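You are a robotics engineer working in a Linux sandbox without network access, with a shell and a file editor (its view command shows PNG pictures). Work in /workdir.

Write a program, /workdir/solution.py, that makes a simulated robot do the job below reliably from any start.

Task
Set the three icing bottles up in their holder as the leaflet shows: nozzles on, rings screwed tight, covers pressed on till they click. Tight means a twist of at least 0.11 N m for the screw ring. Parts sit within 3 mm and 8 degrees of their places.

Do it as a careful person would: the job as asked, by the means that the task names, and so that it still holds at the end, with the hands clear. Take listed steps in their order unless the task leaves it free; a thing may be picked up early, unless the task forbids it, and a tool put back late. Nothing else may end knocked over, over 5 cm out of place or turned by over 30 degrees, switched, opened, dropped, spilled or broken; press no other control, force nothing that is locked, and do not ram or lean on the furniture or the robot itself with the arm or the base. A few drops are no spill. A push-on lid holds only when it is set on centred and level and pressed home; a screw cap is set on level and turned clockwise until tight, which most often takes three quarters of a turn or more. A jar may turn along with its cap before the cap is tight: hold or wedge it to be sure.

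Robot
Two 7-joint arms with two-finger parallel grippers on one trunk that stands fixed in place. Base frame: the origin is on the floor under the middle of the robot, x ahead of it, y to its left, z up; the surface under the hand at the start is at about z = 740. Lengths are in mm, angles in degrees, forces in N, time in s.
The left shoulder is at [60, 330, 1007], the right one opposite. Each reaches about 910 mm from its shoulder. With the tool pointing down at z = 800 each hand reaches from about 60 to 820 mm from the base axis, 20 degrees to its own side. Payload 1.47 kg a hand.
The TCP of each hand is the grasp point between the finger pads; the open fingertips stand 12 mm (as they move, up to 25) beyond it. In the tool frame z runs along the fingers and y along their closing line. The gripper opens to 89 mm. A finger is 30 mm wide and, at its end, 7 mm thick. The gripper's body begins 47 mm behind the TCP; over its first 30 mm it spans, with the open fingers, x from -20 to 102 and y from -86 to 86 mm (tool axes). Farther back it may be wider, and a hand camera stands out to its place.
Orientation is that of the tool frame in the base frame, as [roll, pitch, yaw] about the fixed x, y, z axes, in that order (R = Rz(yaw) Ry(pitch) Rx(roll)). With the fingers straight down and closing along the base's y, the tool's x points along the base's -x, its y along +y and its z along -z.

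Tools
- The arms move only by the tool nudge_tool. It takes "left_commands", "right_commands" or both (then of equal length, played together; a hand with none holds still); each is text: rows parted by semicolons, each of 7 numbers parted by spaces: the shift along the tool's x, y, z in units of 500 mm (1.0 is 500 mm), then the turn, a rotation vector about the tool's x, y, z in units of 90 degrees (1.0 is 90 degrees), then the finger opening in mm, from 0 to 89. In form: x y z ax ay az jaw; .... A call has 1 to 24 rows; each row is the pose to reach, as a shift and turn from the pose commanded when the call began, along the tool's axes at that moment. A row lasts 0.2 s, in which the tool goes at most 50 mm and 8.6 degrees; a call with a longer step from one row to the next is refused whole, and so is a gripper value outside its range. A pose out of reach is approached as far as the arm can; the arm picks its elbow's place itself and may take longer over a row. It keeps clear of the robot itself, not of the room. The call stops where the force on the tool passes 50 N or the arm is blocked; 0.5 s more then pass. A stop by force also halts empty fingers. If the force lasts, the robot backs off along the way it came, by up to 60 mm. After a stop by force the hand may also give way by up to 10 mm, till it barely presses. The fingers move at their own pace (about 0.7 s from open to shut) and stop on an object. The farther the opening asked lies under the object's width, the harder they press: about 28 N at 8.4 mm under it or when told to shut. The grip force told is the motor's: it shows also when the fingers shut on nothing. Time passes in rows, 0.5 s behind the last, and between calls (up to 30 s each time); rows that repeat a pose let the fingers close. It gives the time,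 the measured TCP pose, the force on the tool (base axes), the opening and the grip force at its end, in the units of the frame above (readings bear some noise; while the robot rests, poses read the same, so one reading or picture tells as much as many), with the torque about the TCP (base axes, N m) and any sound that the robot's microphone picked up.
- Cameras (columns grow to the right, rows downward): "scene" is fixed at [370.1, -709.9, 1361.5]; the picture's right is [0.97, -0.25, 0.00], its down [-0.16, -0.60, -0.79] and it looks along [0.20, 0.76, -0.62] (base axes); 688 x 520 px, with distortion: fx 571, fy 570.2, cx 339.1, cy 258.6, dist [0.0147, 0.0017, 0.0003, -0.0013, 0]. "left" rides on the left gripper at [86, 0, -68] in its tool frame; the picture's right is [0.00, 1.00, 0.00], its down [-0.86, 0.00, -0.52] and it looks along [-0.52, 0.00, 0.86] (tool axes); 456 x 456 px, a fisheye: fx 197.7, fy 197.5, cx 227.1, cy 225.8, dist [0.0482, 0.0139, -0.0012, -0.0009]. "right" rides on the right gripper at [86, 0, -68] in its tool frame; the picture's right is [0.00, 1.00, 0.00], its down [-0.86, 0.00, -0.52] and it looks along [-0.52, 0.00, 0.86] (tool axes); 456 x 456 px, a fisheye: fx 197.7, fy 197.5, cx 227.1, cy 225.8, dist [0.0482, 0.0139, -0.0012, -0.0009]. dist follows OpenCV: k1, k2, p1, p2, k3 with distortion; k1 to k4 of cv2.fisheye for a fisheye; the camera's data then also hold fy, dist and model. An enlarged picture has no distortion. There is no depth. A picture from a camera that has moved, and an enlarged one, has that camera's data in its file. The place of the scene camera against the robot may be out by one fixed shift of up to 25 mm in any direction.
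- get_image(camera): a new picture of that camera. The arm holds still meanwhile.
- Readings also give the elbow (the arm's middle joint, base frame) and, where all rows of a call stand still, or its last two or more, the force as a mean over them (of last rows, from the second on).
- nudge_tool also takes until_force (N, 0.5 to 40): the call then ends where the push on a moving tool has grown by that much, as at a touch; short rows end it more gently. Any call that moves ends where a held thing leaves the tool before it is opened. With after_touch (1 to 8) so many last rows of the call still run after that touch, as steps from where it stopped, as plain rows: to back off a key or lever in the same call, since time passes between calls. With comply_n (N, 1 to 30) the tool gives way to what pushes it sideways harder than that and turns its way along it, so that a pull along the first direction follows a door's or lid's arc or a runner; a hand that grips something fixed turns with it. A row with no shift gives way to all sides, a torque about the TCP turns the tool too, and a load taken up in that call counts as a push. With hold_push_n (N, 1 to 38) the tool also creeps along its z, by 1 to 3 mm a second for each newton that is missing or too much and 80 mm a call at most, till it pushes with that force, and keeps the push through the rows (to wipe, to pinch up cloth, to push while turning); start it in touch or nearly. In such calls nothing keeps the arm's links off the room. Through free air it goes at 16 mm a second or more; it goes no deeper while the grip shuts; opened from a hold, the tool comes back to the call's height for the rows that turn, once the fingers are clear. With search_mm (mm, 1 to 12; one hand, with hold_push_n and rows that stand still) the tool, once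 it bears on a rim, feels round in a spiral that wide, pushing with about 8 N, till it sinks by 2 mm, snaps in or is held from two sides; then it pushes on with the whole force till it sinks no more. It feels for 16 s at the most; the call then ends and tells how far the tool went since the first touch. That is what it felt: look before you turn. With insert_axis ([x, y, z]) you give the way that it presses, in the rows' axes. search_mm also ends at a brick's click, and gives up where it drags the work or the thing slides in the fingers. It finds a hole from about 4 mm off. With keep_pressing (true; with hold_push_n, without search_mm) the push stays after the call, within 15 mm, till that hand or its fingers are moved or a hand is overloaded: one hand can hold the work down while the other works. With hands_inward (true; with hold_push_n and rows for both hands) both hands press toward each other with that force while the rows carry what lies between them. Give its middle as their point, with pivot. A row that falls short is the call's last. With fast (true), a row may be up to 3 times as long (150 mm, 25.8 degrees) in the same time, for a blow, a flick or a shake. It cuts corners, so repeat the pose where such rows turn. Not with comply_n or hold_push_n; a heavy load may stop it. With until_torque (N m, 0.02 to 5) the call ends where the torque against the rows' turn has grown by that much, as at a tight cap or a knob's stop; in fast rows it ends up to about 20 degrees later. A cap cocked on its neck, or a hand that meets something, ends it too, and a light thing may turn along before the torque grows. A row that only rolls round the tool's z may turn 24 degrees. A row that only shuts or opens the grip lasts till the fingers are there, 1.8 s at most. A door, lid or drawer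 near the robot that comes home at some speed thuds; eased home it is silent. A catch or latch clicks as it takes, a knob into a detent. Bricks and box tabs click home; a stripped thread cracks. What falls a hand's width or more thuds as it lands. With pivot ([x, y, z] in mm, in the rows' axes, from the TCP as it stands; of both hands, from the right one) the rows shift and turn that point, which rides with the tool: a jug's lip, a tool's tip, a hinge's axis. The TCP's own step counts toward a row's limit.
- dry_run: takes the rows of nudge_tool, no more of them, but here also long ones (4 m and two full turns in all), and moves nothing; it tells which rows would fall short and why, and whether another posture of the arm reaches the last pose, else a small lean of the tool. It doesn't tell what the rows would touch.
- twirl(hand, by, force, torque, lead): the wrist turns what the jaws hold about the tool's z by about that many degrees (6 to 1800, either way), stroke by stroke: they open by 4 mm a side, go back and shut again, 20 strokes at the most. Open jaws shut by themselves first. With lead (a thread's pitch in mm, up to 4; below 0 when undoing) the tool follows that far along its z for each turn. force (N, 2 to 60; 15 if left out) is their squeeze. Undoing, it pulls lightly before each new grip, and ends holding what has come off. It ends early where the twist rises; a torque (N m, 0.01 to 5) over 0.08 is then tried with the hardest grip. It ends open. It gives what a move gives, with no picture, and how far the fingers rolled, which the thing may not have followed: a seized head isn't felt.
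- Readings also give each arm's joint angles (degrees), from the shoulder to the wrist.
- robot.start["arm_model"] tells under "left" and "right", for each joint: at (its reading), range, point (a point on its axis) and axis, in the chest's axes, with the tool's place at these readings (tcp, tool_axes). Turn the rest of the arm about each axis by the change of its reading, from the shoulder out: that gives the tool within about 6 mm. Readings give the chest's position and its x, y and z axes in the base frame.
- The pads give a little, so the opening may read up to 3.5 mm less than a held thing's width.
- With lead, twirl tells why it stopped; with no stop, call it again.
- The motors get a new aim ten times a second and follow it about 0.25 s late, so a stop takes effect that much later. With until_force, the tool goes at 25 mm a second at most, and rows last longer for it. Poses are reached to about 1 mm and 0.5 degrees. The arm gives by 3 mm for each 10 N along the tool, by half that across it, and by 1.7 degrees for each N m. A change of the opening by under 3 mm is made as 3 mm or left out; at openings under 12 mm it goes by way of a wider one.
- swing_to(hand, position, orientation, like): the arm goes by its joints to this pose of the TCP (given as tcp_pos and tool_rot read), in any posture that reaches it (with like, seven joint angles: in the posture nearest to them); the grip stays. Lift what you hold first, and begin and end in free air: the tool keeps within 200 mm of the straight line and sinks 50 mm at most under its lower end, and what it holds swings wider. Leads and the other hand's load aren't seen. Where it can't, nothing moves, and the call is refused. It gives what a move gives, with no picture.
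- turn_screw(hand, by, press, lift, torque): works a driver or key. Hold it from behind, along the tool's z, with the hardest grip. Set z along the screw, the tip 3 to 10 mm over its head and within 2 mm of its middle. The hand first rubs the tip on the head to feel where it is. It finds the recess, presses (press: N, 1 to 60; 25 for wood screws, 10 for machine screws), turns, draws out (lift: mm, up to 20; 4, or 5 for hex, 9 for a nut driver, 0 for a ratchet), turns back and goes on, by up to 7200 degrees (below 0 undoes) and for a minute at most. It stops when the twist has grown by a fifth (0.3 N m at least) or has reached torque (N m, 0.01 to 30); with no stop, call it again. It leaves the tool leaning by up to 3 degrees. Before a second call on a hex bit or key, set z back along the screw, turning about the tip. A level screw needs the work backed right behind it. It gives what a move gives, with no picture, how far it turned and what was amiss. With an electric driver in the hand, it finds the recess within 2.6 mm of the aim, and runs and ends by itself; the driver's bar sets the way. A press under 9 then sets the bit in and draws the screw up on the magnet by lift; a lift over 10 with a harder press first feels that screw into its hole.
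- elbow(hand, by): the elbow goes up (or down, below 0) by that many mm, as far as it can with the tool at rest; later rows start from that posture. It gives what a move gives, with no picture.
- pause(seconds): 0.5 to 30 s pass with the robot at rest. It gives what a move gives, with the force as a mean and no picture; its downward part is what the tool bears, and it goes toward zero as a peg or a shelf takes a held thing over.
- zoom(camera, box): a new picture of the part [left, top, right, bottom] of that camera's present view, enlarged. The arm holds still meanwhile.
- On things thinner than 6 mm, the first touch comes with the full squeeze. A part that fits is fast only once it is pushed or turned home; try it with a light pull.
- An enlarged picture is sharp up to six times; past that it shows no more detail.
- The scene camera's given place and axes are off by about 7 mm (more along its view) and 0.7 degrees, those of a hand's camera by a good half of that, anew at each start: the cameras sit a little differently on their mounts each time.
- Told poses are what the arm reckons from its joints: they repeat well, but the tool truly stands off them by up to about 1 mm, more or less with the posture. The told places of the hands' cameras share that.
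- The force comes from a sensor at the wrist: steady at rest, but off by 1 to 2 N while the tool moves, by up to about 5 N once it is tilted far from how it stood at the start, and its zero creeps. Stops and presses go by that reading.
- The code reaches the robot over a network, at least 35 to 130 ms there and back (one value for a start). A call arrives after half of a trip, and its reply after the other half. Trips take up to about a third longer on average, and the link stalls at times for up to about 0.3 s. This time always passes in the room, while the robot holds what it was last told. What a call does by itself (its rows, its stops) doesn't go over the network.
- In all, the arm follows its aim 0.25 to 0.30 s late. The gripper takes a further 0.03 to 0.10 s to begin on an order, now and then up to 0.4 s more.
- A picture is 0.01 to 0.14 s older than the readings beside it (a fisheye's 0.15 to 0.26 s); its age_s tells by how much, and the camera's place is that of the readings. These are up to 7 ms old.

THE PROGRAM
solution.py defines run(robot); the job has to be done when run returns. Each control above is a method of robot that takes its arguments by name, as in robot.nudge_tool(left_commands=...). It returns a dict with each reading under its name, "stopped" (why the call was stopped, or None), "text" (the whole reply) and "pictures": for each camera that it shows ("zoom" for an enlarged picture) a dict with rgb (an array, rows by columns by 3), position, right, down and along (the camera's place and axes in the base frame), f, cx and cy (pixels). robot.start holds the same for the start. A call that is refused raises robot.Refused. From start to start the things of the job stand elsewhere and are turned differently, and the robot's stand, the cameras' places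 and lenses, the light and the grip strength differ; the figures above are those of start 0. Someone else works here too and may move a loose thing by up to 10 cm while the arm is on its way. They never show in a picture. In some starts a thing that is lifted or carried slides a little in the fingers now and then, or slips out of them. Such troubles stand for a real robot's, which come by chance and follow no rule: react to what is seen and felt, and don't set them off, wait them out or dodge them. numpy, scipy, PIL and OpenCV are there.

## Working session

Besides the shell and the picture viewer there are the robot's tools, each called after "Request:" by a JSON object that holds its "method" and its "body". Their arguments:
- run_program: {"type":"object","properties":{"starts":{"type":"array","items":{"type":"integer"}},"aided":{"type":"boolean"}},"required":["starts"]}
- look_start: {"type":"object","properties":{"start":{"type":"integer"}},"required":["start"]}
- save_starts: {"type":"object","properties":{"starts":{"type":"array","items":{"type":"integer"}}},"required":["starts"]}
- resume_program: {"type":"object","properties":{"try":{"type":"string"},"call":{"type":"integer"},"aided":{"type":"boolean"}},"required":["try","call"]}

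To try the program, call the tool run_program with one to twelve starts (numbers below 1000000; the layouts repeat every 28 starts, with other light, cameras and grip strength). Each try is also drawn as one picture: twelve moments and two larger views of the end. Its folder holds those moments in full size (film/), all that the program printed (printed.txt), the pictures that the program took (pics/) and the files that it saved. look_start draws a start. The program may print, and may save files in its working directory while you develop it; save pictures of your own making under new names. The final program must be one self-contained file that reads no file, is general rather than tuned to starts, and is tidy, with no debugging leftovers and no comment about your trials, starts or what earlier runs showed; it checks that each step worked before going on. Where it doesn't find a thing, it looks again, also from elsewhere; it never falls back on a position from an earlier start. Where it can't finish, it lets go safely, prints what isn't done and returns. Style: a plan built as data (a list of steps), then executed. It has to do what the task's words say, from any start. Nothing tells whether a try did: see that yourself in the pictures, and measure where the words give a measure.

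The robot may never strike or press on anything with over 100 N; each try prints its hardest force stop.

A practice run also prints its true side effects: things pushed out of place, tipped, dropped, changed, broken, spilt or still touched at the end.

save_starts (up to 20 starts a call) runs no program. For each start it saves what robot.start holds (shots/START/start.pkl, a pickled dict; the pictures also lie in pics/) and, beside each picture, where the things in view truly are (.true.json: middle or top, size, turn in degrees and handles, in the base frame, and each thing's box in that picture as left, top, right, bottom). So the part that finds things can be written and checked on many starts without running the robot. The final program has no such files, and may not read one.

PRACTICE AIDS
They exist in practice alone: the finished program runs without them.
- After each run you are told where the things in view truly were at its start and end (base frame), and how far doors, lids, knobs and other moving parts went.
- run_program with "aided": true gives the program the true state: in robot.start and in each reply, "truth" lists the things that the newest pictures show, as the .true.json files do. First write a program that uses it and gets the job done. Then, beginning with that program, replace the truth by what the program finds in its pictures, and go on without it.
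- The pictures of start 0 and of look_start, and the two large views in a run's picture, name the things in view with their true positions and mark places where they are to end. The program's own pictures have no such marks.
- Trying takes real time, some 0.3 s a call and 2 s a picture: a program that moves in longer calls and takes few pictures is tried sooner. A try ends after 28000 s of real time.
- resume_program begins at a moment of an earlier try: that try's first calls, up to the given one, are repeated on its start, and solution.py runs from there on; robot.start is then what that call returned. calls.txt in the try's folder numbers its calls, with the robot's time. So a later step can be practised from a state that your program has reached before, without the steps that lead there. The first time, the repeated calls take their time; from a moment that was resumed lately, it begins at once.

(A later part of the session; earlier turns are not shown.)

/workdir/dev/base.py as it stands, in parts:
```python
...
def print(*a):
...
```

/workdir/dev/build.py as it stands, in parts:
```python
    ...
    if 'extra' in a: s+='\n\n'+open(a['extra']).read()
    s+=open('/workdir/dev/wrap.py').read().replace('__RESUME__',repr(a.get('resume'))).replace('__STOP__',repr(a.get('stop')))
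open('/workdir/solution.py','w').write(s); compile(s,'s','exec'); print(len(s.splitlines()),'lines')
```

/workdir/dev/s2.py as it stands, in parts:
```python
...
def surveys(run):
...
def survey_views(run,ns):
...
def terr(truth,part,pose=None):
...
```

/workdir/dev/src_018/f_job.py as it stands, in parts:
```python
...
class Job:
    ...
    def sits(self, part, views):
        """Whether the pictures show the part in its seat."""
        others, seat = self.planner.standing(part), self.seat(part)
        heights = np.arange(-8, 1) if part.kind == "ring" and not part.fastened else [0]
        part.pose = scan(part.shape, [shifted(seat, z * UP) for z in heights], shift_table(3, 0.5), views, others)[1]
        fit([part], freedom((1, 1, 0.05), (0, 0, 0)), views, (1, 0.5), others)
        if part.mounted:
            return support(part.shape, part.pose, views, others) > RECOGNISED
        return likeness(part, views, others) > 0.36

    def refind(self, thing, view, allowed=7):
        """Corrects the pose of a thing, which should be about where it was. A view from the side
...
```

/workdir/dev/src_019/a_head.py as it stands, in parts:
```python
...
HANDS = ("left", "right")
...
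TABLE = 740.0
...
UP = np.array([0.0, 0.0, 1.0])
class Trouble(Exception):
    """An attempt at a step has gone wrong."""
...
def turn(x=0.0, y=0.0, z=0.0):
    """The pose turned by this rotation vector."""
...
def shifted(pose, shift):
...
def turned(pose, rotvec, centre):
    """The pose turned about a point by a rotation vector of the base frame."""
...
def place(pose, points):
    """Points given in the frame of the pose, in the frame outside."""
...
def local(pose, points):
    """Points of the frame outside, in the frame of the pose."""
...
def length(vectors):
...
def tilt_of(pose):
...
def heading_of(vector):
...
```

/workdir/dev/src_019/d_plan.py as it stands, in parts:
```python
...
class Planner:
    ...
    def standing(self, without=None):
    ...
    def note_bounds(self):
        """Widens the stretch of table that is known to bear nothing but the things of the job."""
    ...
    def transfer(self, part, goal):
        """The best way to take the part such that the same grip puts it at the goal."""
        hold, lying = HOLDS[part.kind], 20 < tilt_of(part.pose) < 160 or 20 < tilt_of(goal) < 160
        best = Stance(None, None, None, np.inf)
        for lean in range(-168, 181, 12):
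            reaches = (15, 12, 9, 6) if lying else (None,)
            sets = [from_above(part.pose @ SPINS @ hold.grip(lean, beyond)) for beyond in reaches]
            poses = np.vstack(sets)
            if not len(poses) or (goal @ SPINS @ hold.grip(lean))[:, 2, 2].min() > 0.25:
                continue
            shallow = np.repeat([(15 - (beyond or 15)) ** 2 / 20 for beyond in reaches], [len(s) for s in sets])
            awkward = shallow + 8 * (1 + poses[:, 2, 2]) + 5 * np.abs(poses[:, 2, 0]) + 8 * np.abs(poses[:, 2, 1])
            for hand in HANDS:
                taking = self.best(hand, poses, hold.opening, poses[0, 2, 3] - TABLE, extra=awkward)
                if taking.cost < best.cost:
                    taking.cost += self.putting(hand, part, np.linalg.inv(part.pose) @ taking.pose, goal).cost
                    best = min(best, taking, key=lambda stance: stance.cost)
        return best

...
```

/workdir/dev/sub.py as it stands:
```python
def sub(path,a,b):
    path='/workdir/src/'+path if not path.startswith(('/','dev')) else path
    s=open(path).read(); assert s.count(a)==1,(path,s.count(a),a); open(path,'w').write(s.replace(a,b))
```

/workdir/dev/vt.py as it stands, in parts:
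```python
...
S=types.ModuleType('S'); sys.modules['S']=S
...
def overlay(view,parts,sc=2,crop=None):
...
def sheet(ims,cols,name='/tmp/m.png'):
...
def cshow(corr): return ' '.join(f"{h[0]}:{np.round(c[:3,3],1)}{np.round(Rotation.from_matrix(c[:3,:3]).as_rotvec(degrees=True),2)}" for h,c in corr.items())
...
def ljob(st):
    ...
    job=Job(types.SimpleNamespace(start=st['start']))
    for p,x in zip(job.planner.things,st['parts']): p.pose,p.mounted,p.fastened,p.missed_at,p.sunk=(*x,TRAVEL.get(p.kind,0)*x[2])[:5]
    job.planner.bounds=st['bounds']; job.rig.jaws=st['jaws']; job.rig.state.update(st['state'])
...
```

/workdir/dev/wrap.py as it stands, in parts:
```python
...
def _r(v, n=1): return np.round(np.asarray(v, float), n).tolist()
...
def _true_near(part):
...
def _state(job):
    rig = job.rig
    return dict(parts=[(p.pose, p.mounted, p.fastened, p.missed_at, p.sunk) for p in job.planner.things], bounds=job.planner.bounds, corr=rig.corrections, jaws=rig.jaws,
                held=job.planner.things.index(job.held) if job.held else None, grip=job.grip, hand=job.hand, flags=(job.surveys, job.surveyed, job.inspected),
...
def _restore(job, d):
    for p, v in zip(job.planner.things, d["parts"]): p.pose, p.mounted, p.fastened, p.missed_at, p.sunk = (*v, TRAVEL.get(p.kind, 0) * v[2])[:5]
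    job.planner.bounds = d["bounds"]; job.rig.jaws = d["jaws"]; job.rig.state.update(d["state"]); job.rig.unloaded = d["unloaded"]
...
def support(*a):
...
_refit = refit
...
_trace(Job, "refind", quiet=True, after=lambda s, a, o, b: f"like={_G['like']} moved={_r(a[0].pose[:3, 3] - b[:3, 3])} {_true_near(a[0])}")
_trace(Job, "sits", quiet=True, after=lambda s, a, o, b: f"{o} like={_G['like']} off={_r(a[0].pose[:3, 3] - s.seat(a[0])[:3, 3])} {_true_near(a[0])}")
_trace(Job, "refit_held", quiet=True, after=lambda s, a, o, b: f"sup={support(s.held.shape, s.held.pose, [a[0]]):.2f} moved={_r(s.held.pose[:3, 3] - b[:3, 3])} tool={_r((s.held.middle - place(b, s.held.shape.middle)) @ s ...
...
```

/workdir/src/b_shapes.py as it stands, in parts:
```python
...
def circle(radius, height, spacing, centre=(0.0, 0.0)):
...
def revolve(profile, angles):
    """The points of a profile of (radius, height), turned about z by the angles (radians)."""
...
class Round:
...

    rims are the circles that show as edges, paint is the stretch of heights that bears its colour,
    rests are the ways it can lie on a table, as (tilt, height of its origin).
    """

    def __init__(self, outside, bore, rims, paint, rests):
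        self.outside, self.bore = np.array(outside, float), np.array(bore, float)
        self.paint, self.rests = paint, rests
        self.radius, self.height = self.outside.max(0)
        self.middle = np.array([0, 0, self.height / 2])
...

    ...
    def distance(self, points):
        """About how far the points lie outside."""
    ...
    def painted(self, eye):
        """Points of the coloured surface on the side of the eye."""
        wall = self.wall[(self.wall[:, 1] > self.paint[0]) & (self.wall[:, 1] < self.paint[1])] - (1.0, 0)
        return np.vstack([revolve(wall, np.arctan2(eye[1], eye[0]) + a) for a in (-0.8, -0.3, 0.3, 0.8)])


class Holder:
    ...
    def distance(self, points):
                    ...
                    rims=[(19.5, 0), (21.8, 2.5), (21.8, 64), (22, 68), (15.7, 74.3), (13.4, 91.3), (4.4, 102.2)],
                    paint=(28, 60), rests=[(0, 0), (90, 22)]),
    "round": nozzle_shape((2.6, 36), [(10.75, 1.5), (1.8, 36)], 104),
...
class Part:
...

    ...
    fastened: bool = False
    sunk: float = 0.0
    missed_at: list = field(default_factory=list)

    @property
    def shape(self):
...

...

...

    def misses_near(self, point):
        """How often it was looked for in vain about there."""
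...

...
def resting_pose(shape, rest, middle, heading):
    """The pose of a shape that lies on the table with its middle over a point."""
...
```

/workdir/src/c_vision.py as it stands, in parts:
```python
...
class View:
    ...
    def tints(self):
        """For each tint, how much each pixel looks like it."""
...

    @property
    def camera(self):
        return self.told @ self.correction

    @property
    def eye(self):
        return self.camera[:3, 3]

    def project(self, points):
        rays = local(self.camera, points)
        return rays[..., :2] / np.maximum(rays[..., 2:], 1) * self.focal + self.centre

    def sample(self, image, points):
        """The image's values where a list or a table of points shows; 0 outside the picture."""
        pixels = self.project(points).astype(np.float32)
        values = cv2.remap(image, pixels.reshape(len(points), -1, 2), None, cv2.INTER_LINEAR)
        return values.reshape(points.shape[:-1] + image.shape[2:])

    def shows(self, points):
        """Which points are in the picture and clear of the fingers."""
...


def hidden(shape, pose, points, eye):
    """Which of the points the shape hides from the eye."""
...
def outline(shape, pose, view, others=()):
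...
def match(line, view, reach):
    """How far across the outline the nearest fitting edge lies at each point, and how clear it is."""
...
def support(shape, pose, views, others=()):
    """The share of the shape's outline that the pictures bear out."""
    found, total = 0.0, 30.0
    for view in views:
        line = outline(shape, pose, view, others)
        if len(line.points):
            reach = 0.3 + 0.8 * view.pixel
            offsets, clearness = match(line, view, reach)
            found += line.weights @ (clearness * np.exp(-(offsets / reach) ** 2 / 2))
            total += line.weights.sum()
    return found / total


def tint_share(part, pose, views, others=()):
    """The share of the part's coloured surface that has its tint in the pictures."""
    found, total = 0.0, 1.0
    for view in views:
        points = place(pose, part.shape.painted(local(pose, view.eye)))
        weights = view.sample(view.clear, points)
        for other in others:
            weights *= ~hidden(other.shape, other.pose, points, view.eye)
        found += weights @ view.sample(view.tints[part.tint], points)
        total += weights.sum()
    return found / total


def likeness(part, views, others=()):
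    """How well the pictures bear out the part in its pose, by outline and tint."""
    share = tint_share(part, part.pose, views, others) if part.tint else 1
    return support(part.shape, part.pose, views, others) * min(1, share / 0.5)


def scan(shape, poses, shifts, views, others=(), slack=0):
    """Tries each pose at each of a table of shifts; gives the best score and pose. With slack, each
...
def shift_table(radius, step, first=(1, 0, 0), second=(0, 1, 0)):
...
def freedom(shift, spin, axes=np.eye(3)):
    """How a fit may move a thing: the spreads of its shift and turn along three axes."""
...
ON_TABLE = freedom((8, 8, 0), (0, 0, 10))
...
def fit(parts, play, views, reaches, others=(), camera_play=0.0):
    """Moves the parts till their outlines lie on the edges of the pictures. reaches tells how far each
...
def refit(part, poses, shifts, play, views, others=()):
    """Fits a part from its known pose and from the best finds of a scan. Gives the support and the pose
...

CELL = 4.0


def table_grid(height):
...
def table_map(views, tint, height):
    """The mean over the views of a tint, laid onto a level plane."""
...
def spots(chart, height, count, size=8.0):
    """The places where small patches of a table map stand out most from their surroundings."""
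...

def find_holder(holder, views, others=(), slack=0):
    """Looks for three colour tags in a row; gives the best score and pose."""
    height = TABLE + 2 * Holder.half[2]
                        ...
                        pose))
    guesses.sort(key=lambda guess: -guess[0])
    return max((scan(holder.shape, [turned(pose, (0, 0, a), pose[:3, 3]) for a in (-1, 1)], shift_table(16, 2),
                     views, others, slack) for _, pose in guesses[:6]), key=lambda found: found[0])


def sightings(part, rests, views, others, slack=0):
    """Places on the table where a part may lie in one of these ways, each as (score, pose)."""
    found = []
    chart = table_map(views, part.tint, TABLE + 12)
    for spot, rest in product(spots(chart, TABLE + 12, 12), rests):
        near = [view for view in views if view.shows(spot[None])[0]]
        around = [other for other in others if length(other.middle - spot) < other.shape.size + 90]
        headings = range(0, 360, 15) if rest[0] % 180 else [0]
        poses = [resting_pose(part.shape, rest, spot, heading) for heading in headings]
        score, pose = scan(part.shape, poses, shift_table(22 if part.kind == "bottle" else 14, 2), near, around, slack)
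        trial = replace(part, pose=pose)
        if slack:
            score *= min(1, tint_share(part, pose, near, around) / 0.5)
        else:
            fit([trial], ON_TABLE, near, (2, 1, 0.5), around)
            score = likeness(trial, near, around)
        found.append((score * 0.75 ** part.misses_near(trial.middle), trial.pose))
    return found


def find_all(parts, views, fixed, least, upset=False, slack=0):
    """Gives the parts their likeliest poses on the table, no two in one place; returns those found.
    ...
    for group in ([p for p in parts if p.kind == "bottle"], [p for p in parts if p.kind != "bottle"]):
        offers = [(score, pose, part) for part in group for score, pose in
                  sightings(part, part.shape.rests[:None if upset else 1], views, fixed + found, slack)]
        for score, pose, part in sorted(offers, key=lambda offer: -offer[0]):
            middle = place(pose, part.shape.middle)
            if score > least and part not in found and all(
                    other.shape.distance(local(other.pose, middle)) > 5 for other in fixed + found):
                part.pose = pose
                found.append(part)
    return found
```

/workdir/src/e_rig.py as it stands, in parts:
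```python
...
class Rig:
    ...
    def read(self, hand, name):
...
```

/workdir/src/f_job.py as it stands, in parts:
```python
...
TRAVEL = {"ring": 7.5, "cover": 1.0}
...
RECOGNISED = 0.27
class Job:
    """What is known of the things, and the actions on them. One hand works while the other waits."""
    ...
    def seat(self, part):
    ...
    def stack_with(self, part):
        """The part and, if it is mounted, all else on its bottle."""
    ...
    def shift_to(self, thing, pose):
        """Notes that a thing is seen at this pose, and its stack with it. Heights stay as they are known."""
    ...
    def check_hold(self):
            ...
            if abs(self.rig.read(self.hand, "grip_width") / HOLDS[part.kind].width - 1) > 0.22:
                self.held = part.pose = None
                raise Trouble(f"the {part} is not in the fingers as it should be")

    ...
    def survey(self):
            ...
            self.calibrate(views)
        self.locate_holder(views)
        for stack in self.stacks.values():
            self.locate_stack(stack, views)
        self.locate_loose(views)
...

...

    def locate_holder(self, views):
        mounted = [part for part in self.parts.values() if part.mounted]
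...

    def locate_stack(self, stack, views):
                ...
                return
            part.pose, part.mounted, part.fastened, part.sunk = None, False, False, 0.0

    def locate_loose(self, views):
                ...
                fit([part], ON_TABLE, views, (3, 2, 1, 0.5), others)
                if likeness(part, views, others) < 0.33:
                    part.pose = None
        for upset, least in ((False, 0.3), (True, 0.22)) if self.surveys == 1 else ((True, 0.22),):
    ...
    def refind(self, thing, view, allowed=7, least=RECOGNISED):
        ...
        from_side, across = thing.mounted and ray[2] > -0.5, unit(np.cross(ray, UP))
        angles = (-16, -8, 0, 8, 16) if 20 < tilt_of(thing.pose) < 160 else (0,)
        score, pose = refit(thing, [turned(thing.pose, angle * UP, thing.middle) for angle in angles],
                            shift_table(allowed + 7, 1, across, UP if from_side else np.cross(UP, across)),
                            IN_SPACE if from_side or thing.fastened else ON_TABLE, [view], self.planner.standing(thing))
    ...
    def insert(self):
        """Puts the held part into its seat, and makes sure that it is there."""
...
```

View /tmp/m.png

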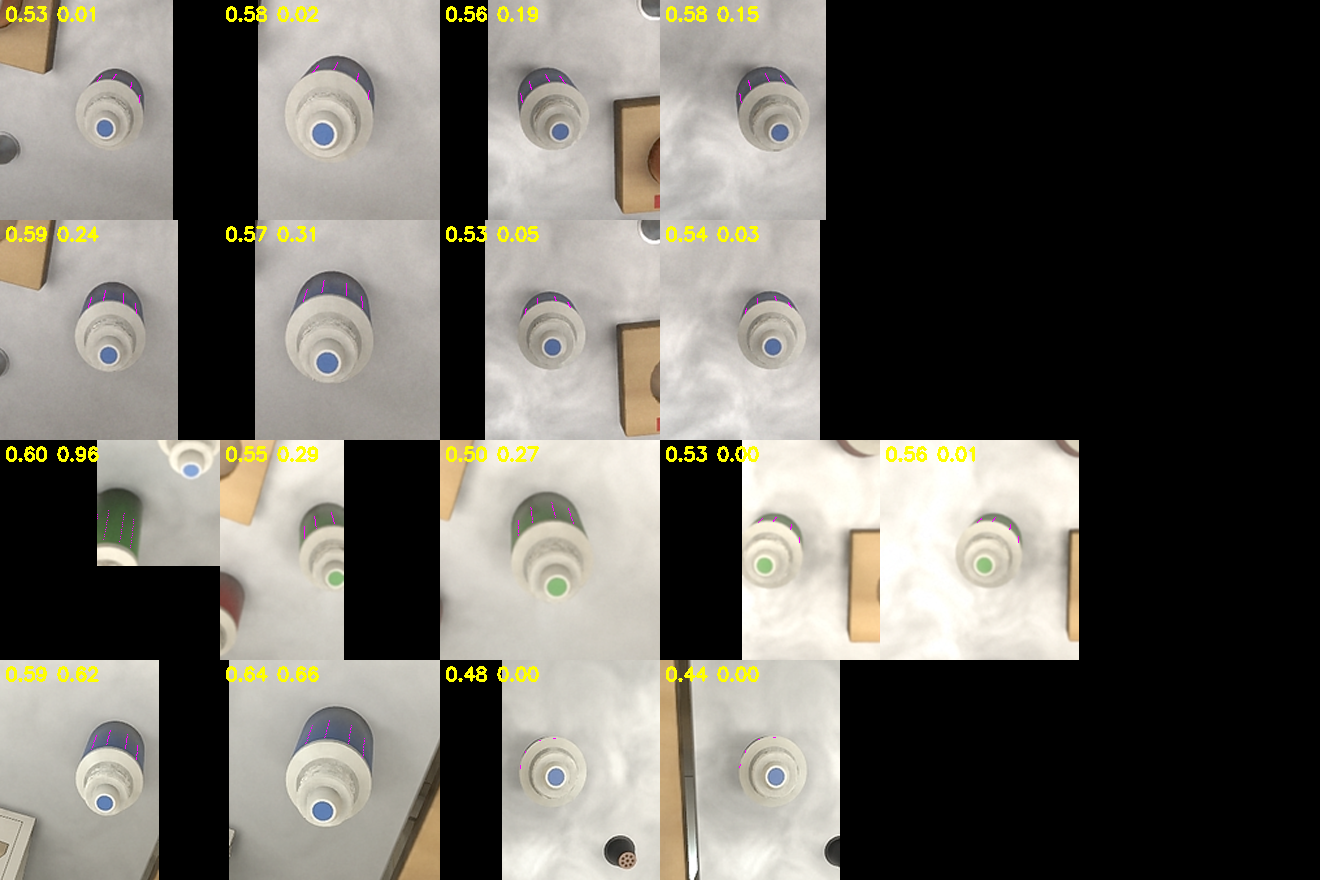

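```bash
cd /workdir && python3 - <<'E'
import sys; sys.path.insert(0,'dev')
from sub import sub
# --- shapes: coloured patches
sub('b_shapes.py','''    rims are the circles that show as edges, paint is the stretch of heights that bears its colour,
    rests are the ways it can lie on a table, as (tilt, height of its origin).
    """

    def __init__(self, outside, bore, rims, paint, rests):
        self.outside, self.bore = np.array(outside, float), np.array(bore, float)
        self.paint, self.rests = paint, rests
''','''    rims are the circles that show as edges, paint is the stretch of heights that bears its colour, spout
    tells whether that colour shows at its top too, rests are the ways it can lie on a table, as (tilt,
    height of its origin), the usual one first.
    """

    def __init__(self, outside, bore, rims, paint, rests, spout=False):
        self.outside, self.bore = np.array(outside, float), np.array(bore, float)
        self.paint, self.rests, self.spout = paint, rests, spout
''')
sub('b_shapes.py','''        """Points of the coloured surface on the side of the eye."""
        wall = self.wall[(self.wall[:, 1] > self.paint[0]) & (self.wall[:, 1] < self.paint[1])] - (1.0, 0)
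        return np.vstack([revolve(wall, np.arctan2(eye[1], eye[0]) + a) for a in (-0.8, -0.3, 0.3, 0.8)])
''','''        """The coloured patches on the side of the eye, as points."""
        wall = self.wall[(self.wall[:, 1] > self.paint[0]) & (self.wall[:, 1] < self.paint[1])] - (1.0, 0)
        side = np.vstack([revolve(wall, np.arctan2(eye[1], eye[0]) + a) for a in (-0.8, -0.3, 0.3, 0.8)])
        return [side, circle(2, self.height, 1)[0]] if self.spout else [side]
''')
sub('b_shapes.py','paint=(28, 60), rests=[(0, 0), (90, 22)]),','paint=(28, 60), rests=[(0, 0), (90, 22)], spout=True),')
sub('c_vision.py','''    """The share of the part's coloured surface that has its tint in the pictures."""
    found, total = 0.0, 1.0
    for view in views:
        points = place(pose, part.shape.painted(local(pose, view.eye)))
        weights = view.sample(view.clear, points)
        for other in others:
            weights *= ~hidden(other.shape, other.pose, points, view.eye)
        found += weights @ view.sample(view.tints[part.tint], points)
        total += weights.sum()
    return found / total
''','''    """The share of the part's best coloured patch that has its tint in the pictures."""
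    found, total = np.zeros(2), np.ones(2)
    for view in views:
        for index, patch in enumerate(part.shape.painted(local(pose, view.eye))):
            points = place(pose, patch)
            weights = view.sample(view.clear, points)
            for other in others:
                weights *= ~hidden(other.shape, other.pose, points, view.eye)
            found[index] += weights @ view.sample(view.tints[part.tint], points)
            total[index] += weights.sum()
    return (found / total).max()
''')
sub('c_vision.py','''    """The share of the shape's outline that the pictures bear out."""
    found, total = 0.0, 30.0
    for view in views:
        line = outline(shape, pose, view, others)
        if len(line.points):
            reach = 0.3 + 0.8 * view.pixel
            offsets, clearness = match(line, view, reach)
            found += line.weights @ (clearness * np.exp(-(offsets / reach) ** 2 / 2))
            total += line.weights.sum()
    return found / total
''','''    """The share of the shape's outline that the pictures bear out. It is a geometric mean over sectors,
    so that edges on one side alone count for little."""
    found, total = 0.0, 30.0
    for view in views:
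        line = outline(shape, pose, view, others)
        if line.weights.sum() > 16:
            reach = 0.3 + 0.8 * view.pixel
            offsets, clearness = match(line, view, reach)
            bearings = heading_of((view.project(line.points) - view.project(place(pose, shape.middle))).T)
            sectors = (bearings // 45 % 8).astype(int)
            borne = np.bincount(sectors, line.weights * clearness * np.exp(-(offsets / reach) ** 2 / 2))
            lengths = np.bincount(sectors, line.weights)
            shares = borne[lengths > 2] / lengths[lengths > 2]
            found += lengths.sum() * (np.exp(np.log(shares + 0.03).mean()) - 0.03)
            total += lengths.sum()
    return found / total
''')
sub('c_vision.py','''    found = []
    chart = table_map(views, part.tint, TABLE + 12)
    for spot, rest in product(spots(chart, TABLE + 12, 12), rests):
        near = [view for view in views if view.shows(spot[None])[0]]
        around = [other for other in others if length(other.middle - spot) < other.shape.size + 90]
        headings = range(0, 360, 15) if rest[0] % 180 else [0]
        poses = [resting_pose(part.shape, rest, spot, heading) for heading in headings]
        score, pose = scan(part.shape, poses, shift_table(22 if part.kind == "bottle" else 14, 2), near, around, slack)
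        trial = replace(part, pose=pose)
        if slack:
            score *= min(1, tint_share(part, pose, near, around) / 0.5)
        else:
            fit([trial], ON_TABLE, near, (2, 1, 0.5), around)
            score = likeness(trial, near, around)
        found.append((score * 0.75 ** part.misses_near(trial.middle), trial.pose))
    return found
''','''    shape, found = part.shape, []
    levels = [(TABLE + 12, 12, 8.0)] + [(TABLE + shape.height, 3, 4.0)] * shape.spout
    places = np.vstack([spots(table_map(views, part.tint, height), height, count, size)
                        for height, count, size in levels])
    for spot, rest in product(places, rests):
        near = [view for view in views if view.shows(spot[None])[0]]
        around = [other for other in others if length(other.middle - spot) < other.shape.size + 90]
        trial = replace(part, pose=resting_pose(shape, rest, spot, 0))
        score, trial.pose = scan(shape, swivels(trial, range(0, 360, 15)), shift_table(9 + shape.size / 4, 2),
                                 near, around, slack)
        if slack:
            score *= min(1, tint_share(trial, near, around) / 0.5)
        else:
            trial.pose = scan(shape, swivels(trial, range(-9, 10, 3)), shift_table(5, 1), near, around)[1]
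            fit([trial], ON_TABLE, near, (2, 1, 0.5), around)
            score = likeness(trial, near, around)
        found.append((score * 0.75 ** part.misses_near(trial.middle), trial))
    return found
''')
sub('c_vision.py','''    """Places on the table where a part may lie in one of these ways, each as (score, pose)."""''','''    """Places on the table where a part may lie in one of these ways, each as (score, the part there)."""''')
sub('c_vision.py','def sightings(part','''def swivels(thing, angles):
    """A thing's pose turned on the table by these angles, if it lies on its side."""
    return [turned(thing.pose, angle * UP, thing.middle) for angle in (angles if thing.lying else [0])]


def sightings(part''')
sub('c_vision.py','''def tint_share(part, pose, views, others=()):''','''def tint_share(part, views, others=()):''')
sub('c_vision.py','''enumerate(part.shape.painted(local(pose, view.eye))):
            points = place(pose, patch)''','''enumerate(part.shape.painted(local(part.pose, view.eye))):
            points = place(part.pose, patch)''')
sub('c_vision.py','share = tint_share(part, part.pose, views, others)','share = tint_share(part, views, others)')
sub('c_vision.py','''        offers = [(score, pose, part) for part in group for score, pose in
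                  sightings(part, part.shape.rests[:None if upset else 1], views, fixed + found, slack)]
        for score, pose, part in sorted(offers, key=lambda offer: -offer[0]):
            middle = place(pose, part.shape.middle)
            if score > least and part not in found and all(
                    other.shape.distance(local(other.pose, middle)) > 5 for other in fixed + found):
                part.pose = pose
                found.append(part)
''','''        offers = [(score * trial.plausibility, trial, part) for part in group for score, trial in
                  sightings(part, part.shape.rests[:None if upset else 1], views, fixed + found, slack)
                  if score > least]
        for _, trial, part in sorted(offers, key=lambda offer: -offer[0]):
            if part not in found and all(other.shape.distance(local(other.pose, trial.middle)) > 5
                                         for other in fixed + found):
                part.pose = trial.pose
                found.append(part)
''')
sub('b_shapes.py','''    sunk: float = 0.0
    missed_at''','''    sunk: float = 0.0
    lost_at: np.ndarray = None
    missed_at''')
sub('b_shapes.py','''    def misses_near(self, point):''','''    @property
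    def lying(self):
        return 20 < tilt_of(self.pose) < 160

    @property
    def plausibility(self):
        """A lost part is likeliest to lie near where it was lost, and in its usual way."""
        strayed = 0 if self.lost_at is None else length(self.middle[:2] - self.lost_at[:2])
        usual = abs(tilt_of(self.pose) - self.shape.rests[0][0]) < 20
        return max(1 - strayed / 800, 0.6) * (1 if usual else 0.9)

    def lose(self):
        self.lost_at = self.lost_at if self.pose is None else self.middle
        self.pose, self.mounted, self.fastened, self.sunk = None, False, False, 0.0

    def misses_near(self, point):''')
sub('f_job.py','''        angles = (-16, -8, 0, 8, 16) if 20 < tilt_of(thing.pose) < 160 else (0,)
        score, pose = refit(thing, [turned(thing.pose, angle * UP, thing.middle) for angle in angles],
''','''        score, pose = refit(thing, swivels(thing, range(-16, 17, 8)),
''')
sub('f_job.py','''                self.held = part.pose = None
''','''                self.held = None
                part.lose()
''')
sub('f_job.py','''            part.pose, part.mounted, part.fastened, part.sunk = None, False, False, 0.0
''','''            part.lose()
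''')
sub('f_job.py','''                if likeness(part, views, others) < 0.33:
                    part.pose = None''','''                if likeness(part, views, others) < 0.33:
                    part.lose()''')
sub('d_plan.py','HOLDS[part.kind], 20 < tilt_of(part.pose) < 160 or 20 < tilt_of(goal) < 160','HOLDS[part.kind], part.lying or replace(part, pose=goal).lying')
E
grep -n "def sits" -A 16 src/f_job.py
```

```text
195:    def sits(self, part, views):
196-        """Whether the pictures show the part in its seat; if so, it counts as mounted there."""
197-        others, part.pose = self.planner.standing(part), self.seat(part)
198-        heights = np.arange(-TRAVEL["ring"], 1) + part.sunk if part.sunk and not part.fastened else [0]
199-        poses = [shifted(part.pose, z * UP) for z in heights]
200-        score, pose = refit(part, poses, shift_table(5, 1), freedom((1, 1, 0), (0, 0, 0)), views, others)
201-        if not part.mounted:
202-            score = 0.75 * likeness(replace(part, pose=pose), views, others)
203-        if score > RECOGNISED:
204-            part.sunk += part.pose[2, 3] - pose[2, 3]
205-            part.pose, part.mounted = pose, True
206-            self.shift_to(part, pose)
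207-        return score > RECOGNISED
208-
209-    def refind(self, thing, view, allowed=7, least=RECOGNISED):
210-        """Corrects the place of a thing, which should be about where it was. Gives how much higher
211-        than it is known to be it seems in this view."""
```

```bash
cd /workdir && python3 - <<'E'
import sys; sys.path.insert(0,'dev')
from sub import sub
sub('f_job.py','''        others, part.pose = self.planner.standing(part), self.seat(part)
        heights = np.arange(-TRAVEL["ring"], 1) + part.sunk if part.sunk and not part.fastened else [0]
        poses = [shifted(part.pose, z * UP) for z in heights]
        score, pose = refit(part, poses, shift_table(5, 1), freedom((1, 1, 0), (0, 0, 0)), views, others)
        if not part.mounted:
            score = 0.75 * likeness(replace(part, pose=pose), views, others)
        if score > RECOGNISED:
            part.sunk += part.pose[2, 3] - pose[2, 3]
''','''        others, seat = self.planner.standing(part), self.seat(part)
        heights = np.arange(-TRAVEL["ring"], 1) + part.sunk if part.sunk and not part.fastened else [0]
        score, pose = refit(replace(part, pose=seat), [shifted(seat, z * UP) for z in heights], shift_table(5, 1),
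                            freedom((1, 1, 0), (0, 0, 0)), views, others)
        if not part.mounted:
            score = 0.75 * likeness(replace(part, pose=pose), views, others)
        if score > RECOGNISED:
            part.sunk += seat[2, 3] - pose[2, 3]
''')
sub('dev/wrap.py','p.missed_at, p.sunk) for p in','p.missed_at, p.sunk, p.lost_at) for p in')
sub('dev/wrap.py','p.missed_at, p.sunk = (*v, TRAVEL.get(p.kind, 0) * v[2])[:5]','p.missed_at, p.sunk, p.lost_at = (*v, None)[:6]')
sub('dev/vt.py','p.missed_at,p.sunk=(*x,TRAVEL.get(p.kind,0)*x[2])[:5]','p.missed_at,p.sunk,p.lost_at=(*x,TRAVEL.get(p.kind,0)*x[2],None)[:6] if len(x)==4 else (*x,None)[:6]')
sub('dev/wrap.py','''off={_r(a[0].pose[:3, 3] - s.seat(a[0])[:3, 3])} {_true_near(a[0])}")''','''off={o and _r(a[0].pose[:3, 3] - s.seat(a[0])[:3, 3])} {_true_near(a[0])}")''')
E
cat > /tmp/c7.py <<'E'
import sys; sys.path.insert(0,'/workdir/dev')
from s2 import *
runs=sorted(r.split('/')[-1] for r in glob.glob('/workdir/runs/01[89]_start*'))
res={}
for run in runs:
    ss=surveys(run); first=ljob(f'{run}/state{ss[0][-1]:04d}.pkl')
    for ns in ss[1:]:
        job,V,truth=survey_views(run,ns); st=[(p.pose) for p in job.planner.things]; drift={h:c.copy() for h,c in job.rig.corrections.items()}
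        for mode in ('drift','first','joint'):
            for p,pose in zip(job.planner.things,st): p.pose=pose
            for h in HANDS: job.rig.corrections[h][:]=(first.rig.corrections if mode=='first' else drift)[h]
            tops=[[p for p in s if p.mounted][-1] for s in job.stacks.values() if s[0].mounted]
            things=[job.holder]+tops+[p for p in job.parts.values() if p.pose is not None and not p.mounted]
            if mode=='joint': fit(things,ON_TABLE,V,(3,2,1,.5),[p for p in job.planner.standing() if p not in things],camera_play=2)
            for p in things:
                o=job.planner.standing(p); fit([p],ON_TABLE,V,(3,2,1,.5),o)
                if terr(truth,p)<4: res.setdefault((p.kind,p.mounted),{}).setdefault(mode,[]).append((support(p.shape,p.pose,V,o) if p.mounted else likeness(p,V,o),terr(truth,p)))
for k,r in res.items(): print(k,' | '.join(f"{m} n={len(a)} min {np.min(a,0)[0]:.2f} mean {np.mean(a,0)[0]:.2f} err {np.mean(a,0)[1]:.1f}" for m,a in r.items()))
E
time python3 /tmp/c7.py
```

```text
('holder', False) drift n=47 min 0.13 mean 0.48 err 1.3 | first n=47 min 0.17 mean 0.58 err 1.2 | joint n=47 min 0.18 mean 0.65 err 1.1
('cover', True) drift n=61 min 0.23 mean 0.42 err 1.4 | first n=61 min 0.29 mean 0.45 err 1.3 | joint n=61 min 0.36 mean 0.50 err 1.3
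('bottle', True) drift n=18 min 0.19 mean 0.48 err 1.1 | first n=17 min 0.39 mean 0.51 err 0.9 | joint n=18 min 0.52 mean 0.57 err 1.0
('round', False) drift n=9 min 0.29 mean 0.38 err 1.1 | first n=9 min 0.33 mean 0.40 err 1.0 | joint n=9 min 0.34 mean 0.43 err 1.4
('ring', False) drift n=46 min 0.32 mean 0.46 err 1.2 | first n=46 min 0.40 mean 0.49 err 1.1 | joint n=47 min 0.42 mean 0.52 err 1.2
('cover', False) drift n=78 min 0.24 mean 0.50 err 1.2 | first n=78 min 0.33 mean 0.53 err 1.2 | joint n=78 min 0.39 mean 0.58 err 1.2
('star', False) drift n=11 min 0.22 mean 0.43 err 1.5 | first n=11 min 0.21 mean 0.43 err 1.4 | joint n=11 min 0.36 mean 0.46 err 1.3
('bottle', False) drift n=9 min 0.42 mean 0.51 err 1.4 | first n=9 min 0.43 mean 0.52 err 1.3 | joint n=9 min 0.51 mean 0.56 err 1.3
('grass', False) drift n=12 min 0.41 mean 0.52 err 1.2 | first n=12 min 0.45 mean 0.55 err 1.2 | joint n=12 min 0.50 mean 0.59 err 1.2
('ring', True) drift n=27 min 0.32 mean 0.44 err 1.0 | first n=27 min 0.39 mean 0.48 err 1.0 | joint n=27 min 0.44 mean 0.53 err 1.0
('round', True) drift n=4 min 0.28 mean 0.37 err 0.9 | first n=4 min 0.35 mean 0.47 err 0.8 | joint n=4 min 0.41 mean 0.50 err 1.1
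('star', True) drift n=5 min 0.33 mean 0.40 err 1.1 | first n=5 min 0.37 mean 0.44 err 0.7 | joint n=5 min 0.43 mean 0.49 err 0.8
('grass', True) drift n=8 min 0.39 mean 0.48 err 0.8 | first n=8 min 0.42 mean 0.53 err 0.7 | joint n=8 min 0.50 mean 0.58 err 0.6
real	2m10.196s
user	2m19.614s
sys	0m0.560s
```

```bash
cd /workdir && python3 - <<'E'
import sys; sys.path.insert(0,'dev')
from sub import sub
sub('f_job.py','''        self.locate_holder(views)
        for stack''','''        self.locate_holder(views)
        self.recalibrate(views)
        for stack''')
sub('f_job.py','''    def locate_holder(self, views):''','''    def recalibrate(self, views):
        """Makes the cameras agree on all the things that are known."""
        marks = [thing for thing in self.planner.standing() if thing is self.stack_with(thing)[-1]]
        covered = [thing for thing in self.planner.standing() if thing not in marks]
        fit([replace(mark) for mark in marks], ON_TABLE, views, (3, 2, 1, 0.5), covered, camera_play=2)
        fit([self.holder], ON_TABLE, views, (2, 1, 0.5), self.planner.standing(self.holder))

    def locate_holder(self, views):''')
E
cat > dev/s3.py <<'E'
"""s3.py i n RUNGLOB: replays all logged surveys with the present code"""
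import sys; sys.path.insert(0,'/workdir/dev')
from s2 import *
runs=sorted(r.split('/')[-1] for r in glob.glob('/workdir/runs/'+sys.argv[3]))[int(sys.argv[1])::int(sys.argv[2])]
sc={}
_sits=Job.sits; _refit=S.refit
def refit2(*a):
    v=_refit(*a); sc['last']=v[0]; return v
S.refit=refit2
def sits(self,part,views):
    o=_sits(self,part,views); sc[str(part)]=(o,sc['last']); return o
Job.sits=sits
for run in runs:
    for k,ns in enumerate(surveys(run)):
        job,V,truth=survey_views(run,ns); sc.clear(); t=time.time()
        try:
            job.understand(V)
        except Trouble as e: print(run,k,'TROUBLE',e); continue
        out=[]
        for p in job.planner.things:
            if p.pose is None: out.append(f'{p}:NONE'); continue
            if p.mounted:
                if str(p) in sc and (sc[str(p)][1]<.42 or terr(truth,p)>3): out.append(f'{p}^{sc[str(p)][1]:.2f}/{terr(truth,p):.0f}')
                continue
            l=likeness(p,V,job.planner.standing(p)); e=terr(truth,p)
            if l<.38 or e>3: out.append(f'{p}:{l:.2f}/{e:.0f}')
        out+=[f'{n} not seated {v[1]:.2f}' for n,v in sc.items() if n!='last' and not v[0]]
        print(run,k,f'{time.time()-t:.0f}s',*out,flush=True)
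E
grep -n "def survey" -A 24 src/f_job.py
```

```text
135:    def survey(self):
136-        """Looks over the whole table with both hands, from other places each time."""
137-        jitter = place(turn(z=137 * self.surveys), (30 * min(self.surveys, 1), 0, 0))
138-        self.surveys += 1
139-        views = []
140-        for hand in HANDS if self.hand != "right" else HANDS[::-1]:
141-            self.engage(hand)
142-            self.rise()
143-            side = self.rig.arms[hand].side
144-            for x, heading, lean, aim in STATIONS:
145-                self.rig.swing(hand, tool_pose(jitter + (x, 10 + 200 * side, 1030), heading * side, lean))
146-                views += [self.rig.look(hand, np.array([aim, 10 + y * side, TABLE + 10]), 175) for y in (80, 320)]
147-        if self.holder.pose is None:
148-            self.calibrate(views)
149-        self.locate_holder(views)
150-        self.recalibrate(views)
151-        for stack in self.stacks.values():
152-            self.locate_stack(stack, views)
153-        self.locate_loose(views)
154-        self.planner.note_bounds()
155-        self.surveyed = True
156-
157-    def calibrate(self, views):
158-        """Finds how the cameras sit on their mounts, from the things that are easiest to see."""
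159-        self.holder.pose = find_holder(self.holder, views, slack=3)[1]
```

```bash
cd /workdir && python3 - <<'E'
import sys; sys.path.insert(0,'dev')
from sub import sub
sub('f_job.py','''for y in (80, 320)]
        if self.holder.pose is None:''','''for y in (80, 320)]
        self.understand(views)

    def understand(self, views):
        """Finds out from the pictures of a survey where everything is."""
        if self.holder.pose is None:''')
E
(OMP_NUM_THREADS=1 python3 dev/s3.py 0 2 '01[89]_start*' > /tmp/o0.txt 2>&1 &  OMP_NUM_THREADS=1 python3 dev/s3.py 1 2 '01[89]_start*' > /tmp/o1.txt 2>&1; wait); cat /tmp/o0.txt /tmp/o1.txt | sort
```

```text
018_start10 0 14s blue cover:0.31/1
018_start10 1 2s
018_start11 0 15s
018_start11 1 10s red cover:0.38/1
018_start11 2 10s
018_start11 3 10s
018_start11 4 9s round nozzle:0.33/2
018_start11 5 2s
018_start4 0 15s star nozzle:0.36/1
018_start4 1 4s star nozzle:0.36/1
018_start4 2 2s
018_start5 0 11s round nozzle:0.34/2
018_start5 1 2s
018_start6 0 12s
018_start6 1 9s star nozzle:0.34/1
018_start6 2 6s
018_start6 3 2s
018_start7 0 13s
018_start7 1 11s red bottle not seated 0.08
018_start7 2 11s red bottle not seated 0.08
018_start7 3 2s
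018_start8 0 13s
018_start8 1 3s
018_start8 2 3s
018_start8 3 6s
018_start8 4 2s
018_start9 0 12s round nozzle:0.37/1
018_start9 1 3s blue ring^0.36/3
018_start9 2 2s
019_start12 0 13s
019_start12 1 15s green bottle not seated 0.12
019_start12 2 4s round nozzle:0.36/0
019_start12 3 5s round nozzle not seated 0.31
019_start12 4 6s green ring not seated 0.19
019_start12 5 3s
019_start12 6 2s
019_start12 7 2s
019_start13 0 13s round nozzle:0.34/1
019_start13 1 7s
019_start13 2 3s
019_start13 3 3s
019_start13 4 3s
019_start14 0 13s
019_start14 1 7s green ring not seated 0.10
019_start14 2 2s
019_start15 0 14s
019_start15 1 6s round nozzle^0.41/1
019_start15 2 2s
019_start16 0 13s star nozzle:0.37/1
019_start16 1 6s
019_start16 2 2s
019_start17 0 14s blue cover:0.31/1
019_start17 1 6s star nozzle not seated 0.20
019_start17 2 2s
019_start18 0 14s round nozzle:0.29/1
019_start18 1 2s
019_start19 0 12s round nozzle:0.37/2
019_start19 1 TROUBLE the holder was not found
019_start20 0 14s
019_start20 1 3s
019_start21 0 14s
019_start21 1 2s
019_start22 0 14s
019_start22 1 3s
019_start22 2 2s green cover^0.42/2
019_start23 0 14s round nozzle:0.37/1 star nozzle:0.36/1
019_start23 1 2s red cover^0.41/2
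```

```bash
cd /workdir && cat > /tmp/c4.py <<'E'
import sys; sys.path.insert(0,'/workdir/dev')
from s2 import *
ims=[]
for run,k,key,sc in (('018_start10',0,('cover','blue'),2.4),('019_start17',0,('cover','blue'),2.4),('019_start18',0,('round','red'),3),('019_start19',1,None,.5)):
    ss=surveys(run); job,V,truth=survey_views(run,ss[k])
    old=job.holder.pose
    try: job.understand(V)
    except Trouble: job.holder.pose=old
    q=job.parts[key] if key else job.holder; row=[]; o=job.planner.standing(q)
    print(q.middle,heading_of(q.pose[:3,2 if key else 0]),[(t['centre'],t['yaw']) for t in truth if length(q.middle-t['centre'])<8],cshow(job.rig.corrections))
    for v in V:
        if v.shows(q.middle[None])[0]:
            im=overlay(v,[q],sc); c=(v.project(q.middle)*sc).astype(int)
            im=np.pad(im,((110,110),(110,110),(0,0)))[c[1]:c[1]+220,c[0]:c[0]+220].copy()
            cv2.putText(im,f"{support(q.shape,q.pose,[v],o):.2f}",(5,20),0,.6,(255,255,0),2); row.append(im)
    ims+=(row+[np.zeros((220,220,3),np.uint8)]*6)[:6]
sheet(ims,6)
E
python3 /tmp/c4.py; tail -n 22 runs/019_start19/log.txt | cut -c1-150 | head -8
```

```text
[469.9377445  -62.80025851 755.42058154] -57.151524858540384 [([469.0, -62.0, 756.0], -57.0)] l:[0.6 4.5 1.6][ 0.4   0.25 -0.34] r:[4.6 1.1 6. ][ 0.25  0.08 -0.2 ]
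[513.08590943 -27.09267469 755.42058154] -53.88631250114959 [([513.0, -26.0, 756.0], -53.0)] l:[-1.7 -1.5  0.5][0.04 0.06 0.11] r:[0.1 1.9 8.3][ 0.22 -0.39  0.04]
[ 411.80776452 -185.05794249  758.        ] 0.0 [([412.0, -184.0, 758.0], 180.0)] l:[ 1.7  1.3 -0.5][0.09 0.11 0.04] r:[ 2.5  1.7 -5.3][ 0.25 -0.03 -0.24]
[412.72777097 112.36660489 755.        ] 93.17122202964323 [([409.0, 117.0, 755.0], 92.0)] l:[-2. -3. -3.][ 0.15  0.32 -0.35] r:[-3.9 -2.1 -7.1][-0.08  0.16 -0.29]
    #438 look r r=175 px=0.91 age=0.184
    #439 look r r=175 px=0.94 age=0.197
    -> sits(red cover) True like=0.42 off=[0.0, 0.0, 0.0] err=[-0.7, 0.4, -0.1] ttilt=0
    -> sits(blue cover) True like=0.48 off=[0.0, 0.0, 0.0] err=[-1.7, 1.2, -0.1] ttilt=0
    -> sits(green cover) True like=0.47 off=[0.0, 0.0, 0.0] err=[-2.1, -0.5, -0.1] ttilt=0
  -> survey() 
      wooden holder ([407.0, 115.9, 755.0], 0) m=False err=[-2.0, -1.1, 0.0] ttilt=0
      red bottle ([411.3, 32.4, 797.0], 0) m=True err=[-0.7, 0.4, 0.0] ttilt=0
```

View /tmp/m.png

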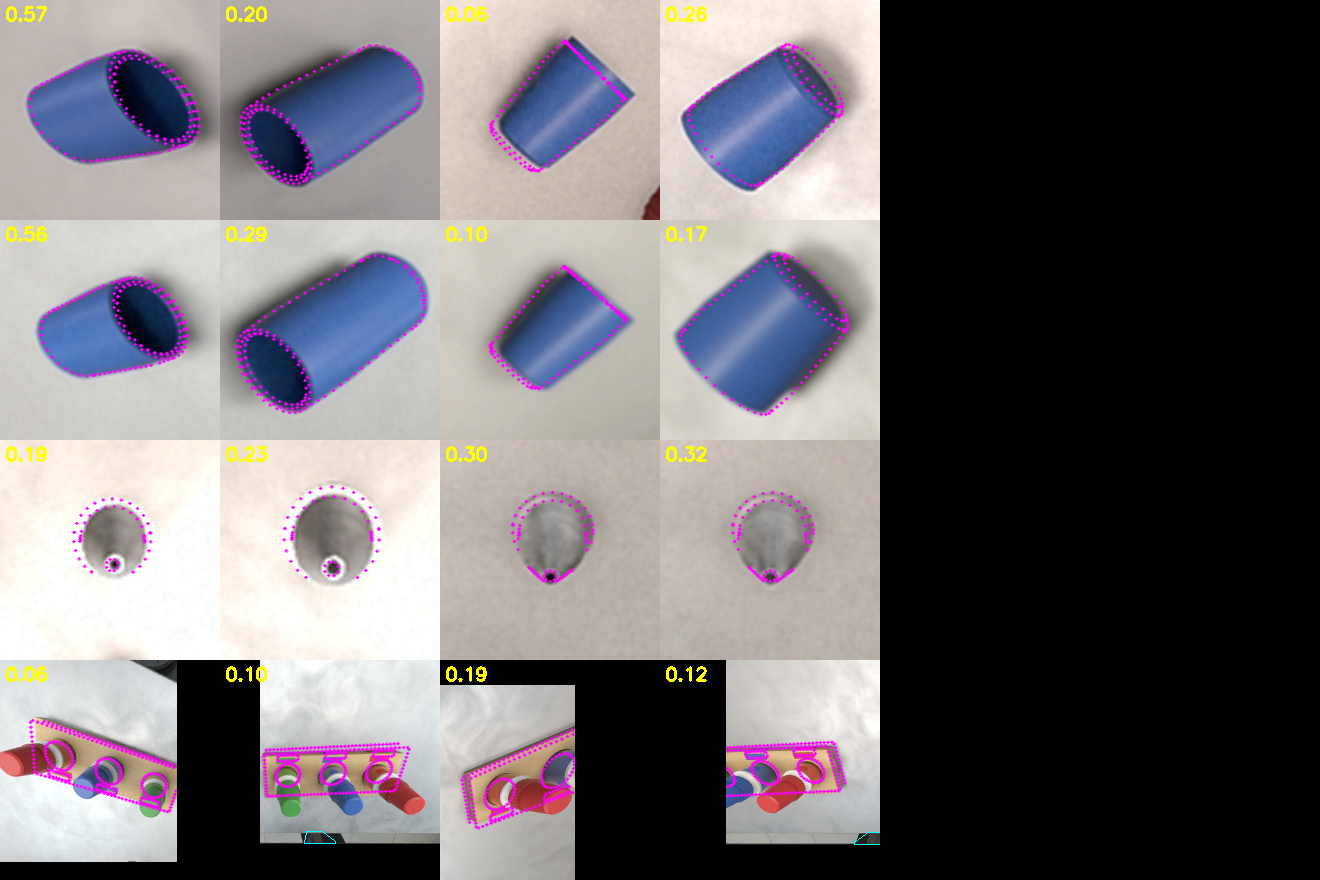

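```bash
cd /workdir && python3 - <<'E'
import re
s=open('src/f_job.py').read()
a=s.index('    def understand(self, views):'); b=s.index('    def sits(self, part, views):')
s=s[:a]+'''    def understand(self, views):
        """Finds out from the pictures of a survey where everything is."""
        self.locate_holder(views)
        for stack in self.stacks.values():
            for part in stack[::-1]:
                if part.mounted and self.sits(part, views):
                    break
                if part.mounted:
                    part.lose()
        lost = self.locate_loose(views)
        self.calibrate(views, (3, 2, 1, 0.5))
        for stack in self.stacks.values():
            part = next((part for part in stack if not part.mounted), None)
            if part in lost and part.lost_at is not None and not self.lies(part, views):
                self.sits(part, views)
        self.planner.note_bounds()
        self.surveyed = True

    def calibrate(self, views, reaches):
        """Fits the known things, and how the cameras sit on their mounts, to all pictures at once."""
        marks = [thing for thing in self.planner.standing() if thing is self.stack_with(thing)[-1]]
        covered = [thing for thing in self.planner.standing() if thing not in marks]
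        fit(marks, ON_TABLE, views, reaches, covered, camera_play=3)
        for mark in marks:
            self.shift_to(mark, mark.pose)

    def locate_holder(self, views):
        """Finds the holder and what else is easy to see, with cameras that may be well off."""
        holder, mounted = self.holder, [part for part in self.parts.values() if part.mounted]
        holder.pose = find_holder(holder, views, mounted)
        for part in mounted:
            part.pose = self.seat(part)
        if self.planner.standing() == [holder]:
            find_all([part for part in self.parts.values() if part.kind in ("bottle", "ring")], views, [holder],
                     0.15, slack=SLACK)
        self.calibrate(views, (14, 10, 5, 2, 1, 0.5))
        if likeness(holder, views, mounted) < RECOGNISED:
            for correction in self.rig.corrections.values():
                correction[:] = np.eye(4)
            raise Trouble("the holder was not found")

    def lies(self, part, views):
        """Whether the pictures leave no doubt that the part lies where it is thought to."""
        return part.pose is not None and likeness(part, views, self.planner.standing(part)) > 0.33

    def locate_loose(self, views):
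        """Keeps the parts that lie where they did, and searches the table for the others, which it gives."""
        lost = [part for part in self.parts.values() if not part.mounted and not self.lies(part, views)]
        for part in lost:
            part.lose()
        find_all([part for part in lost if not part.handled], views, self.planner.standing(), 0.3)
        find_all([part for part in lost if part.pose is None], views, self.planner.standing(), 0.22, upset=True)
        return lost

'''+s[b:]
open('src/f_job.py','w').write(s)
E
python3 - <<'E'
import sys; sys.path.insert(0,'/workdir/dev')
from sub import sub
sub('f_job.py','''        find_all([part for part in lost if not part.handled], views, self.planner.standing(), 0.3)
''','''        if self.surveys == 1:
            find_all(lost, views, self.planner.standing(), 0.3)
''')
sub('c_vision.py','''def find_holder(holder, views, others=(), slack=0):
    """Looks for three colour tags in a row; gives the best score and pose."""''','''def find_holder(holder, views, others):
    """The holder's pose: about where it was, or where three colour tags stand in a row."""''')
sub('c_vision.py','''    guesses.sort(key=lambda guess: -guess[0])
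    return max((scan(holder.shape, [turned(pose, (0, 0, a), pose[:3, 3]) for a in (-1, 1)], shift_table(16, 2),
                     views, others, slack) for _, pose in guesses[:6]), key=lambda found: found[0])
''','''    poses = [pose for _, pose in sorted(guesses, key=lambda guess: -guess[0])[:6]]
    poses = [pose @ turn(z=angle) for pose in (*poses, holder.pose) if pose is not None for angle in (-1, 1)]
    return scan(holder.shape, poses, shift_table(16, 2), views, others, SLACK)[1]
''')
sub('c_vision.py','CELL = 4.0\n','CELL = 4.0\nSLACK = 3\n')
sub('b_shapes.py','self.pose, self.mounted, self.fastened, self.sunk = None, False, False, 0.0','self.pose, self.mounted = None, False')
sub('f_job.py','''        self.held = part
        self.grip = np.linalg.inv(shifted(''','''        self.held, part.fastened, part.sunk = part, False, 0.0
        self.grip = np.linalg.inv(shifted(''')
E
(OMP_NUM_THREADS=1 python3 dev/s3.py 0 2 '01[89]_start*' > /tmp/o0.txt 2>&1 &  OMP_NUM_THREADS=1 python3 dev/s3.py 1 2 '01[89]_start*' > /tmp/o1.txt 2>&1; wait); cat /tmp/o0.txt /tmp/o1.txt | sort | awk 'NF>3'; cat /tmp/o0.txt /tmp/o1.txt | wc -l
```

```text
018_start10 0 15s round nozzle:0.38/1 blue cover:0.28/1
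018_start11 4 11s round nozzle:0.33/3
018_start4 0 14s star nozzle:0.37/1
018_start5 0 11s round nozzle:0.34/2
018_start6 1 11s star nozzle:0.36/1
018_start9 0 13s round nozzle:0.38/1
018_start9 1 4s blue ring^0.37/3
019_start12 2 6s round nozzle:0.37/1
019_start13 0 14s round nozzle:0.35/1
019_start15 1 8s round nozzle^0.41/0
019_start17 0 14s blue cover:0.33/1
019_start17 2 3s red cover^0.41/2
019_start18 0 13s round nozzle:0.32/1
019_start19 0 12s round nozzle:0.37/2
019_start19 1 2s blue cover^0.38/2
019_start22 2 3s green cover^0.41/2
019_start23 0 14s round nozzle:0.36/1 star nozzle:0.36/1
019_start23 1 3s red cover^0.42/2
67
```

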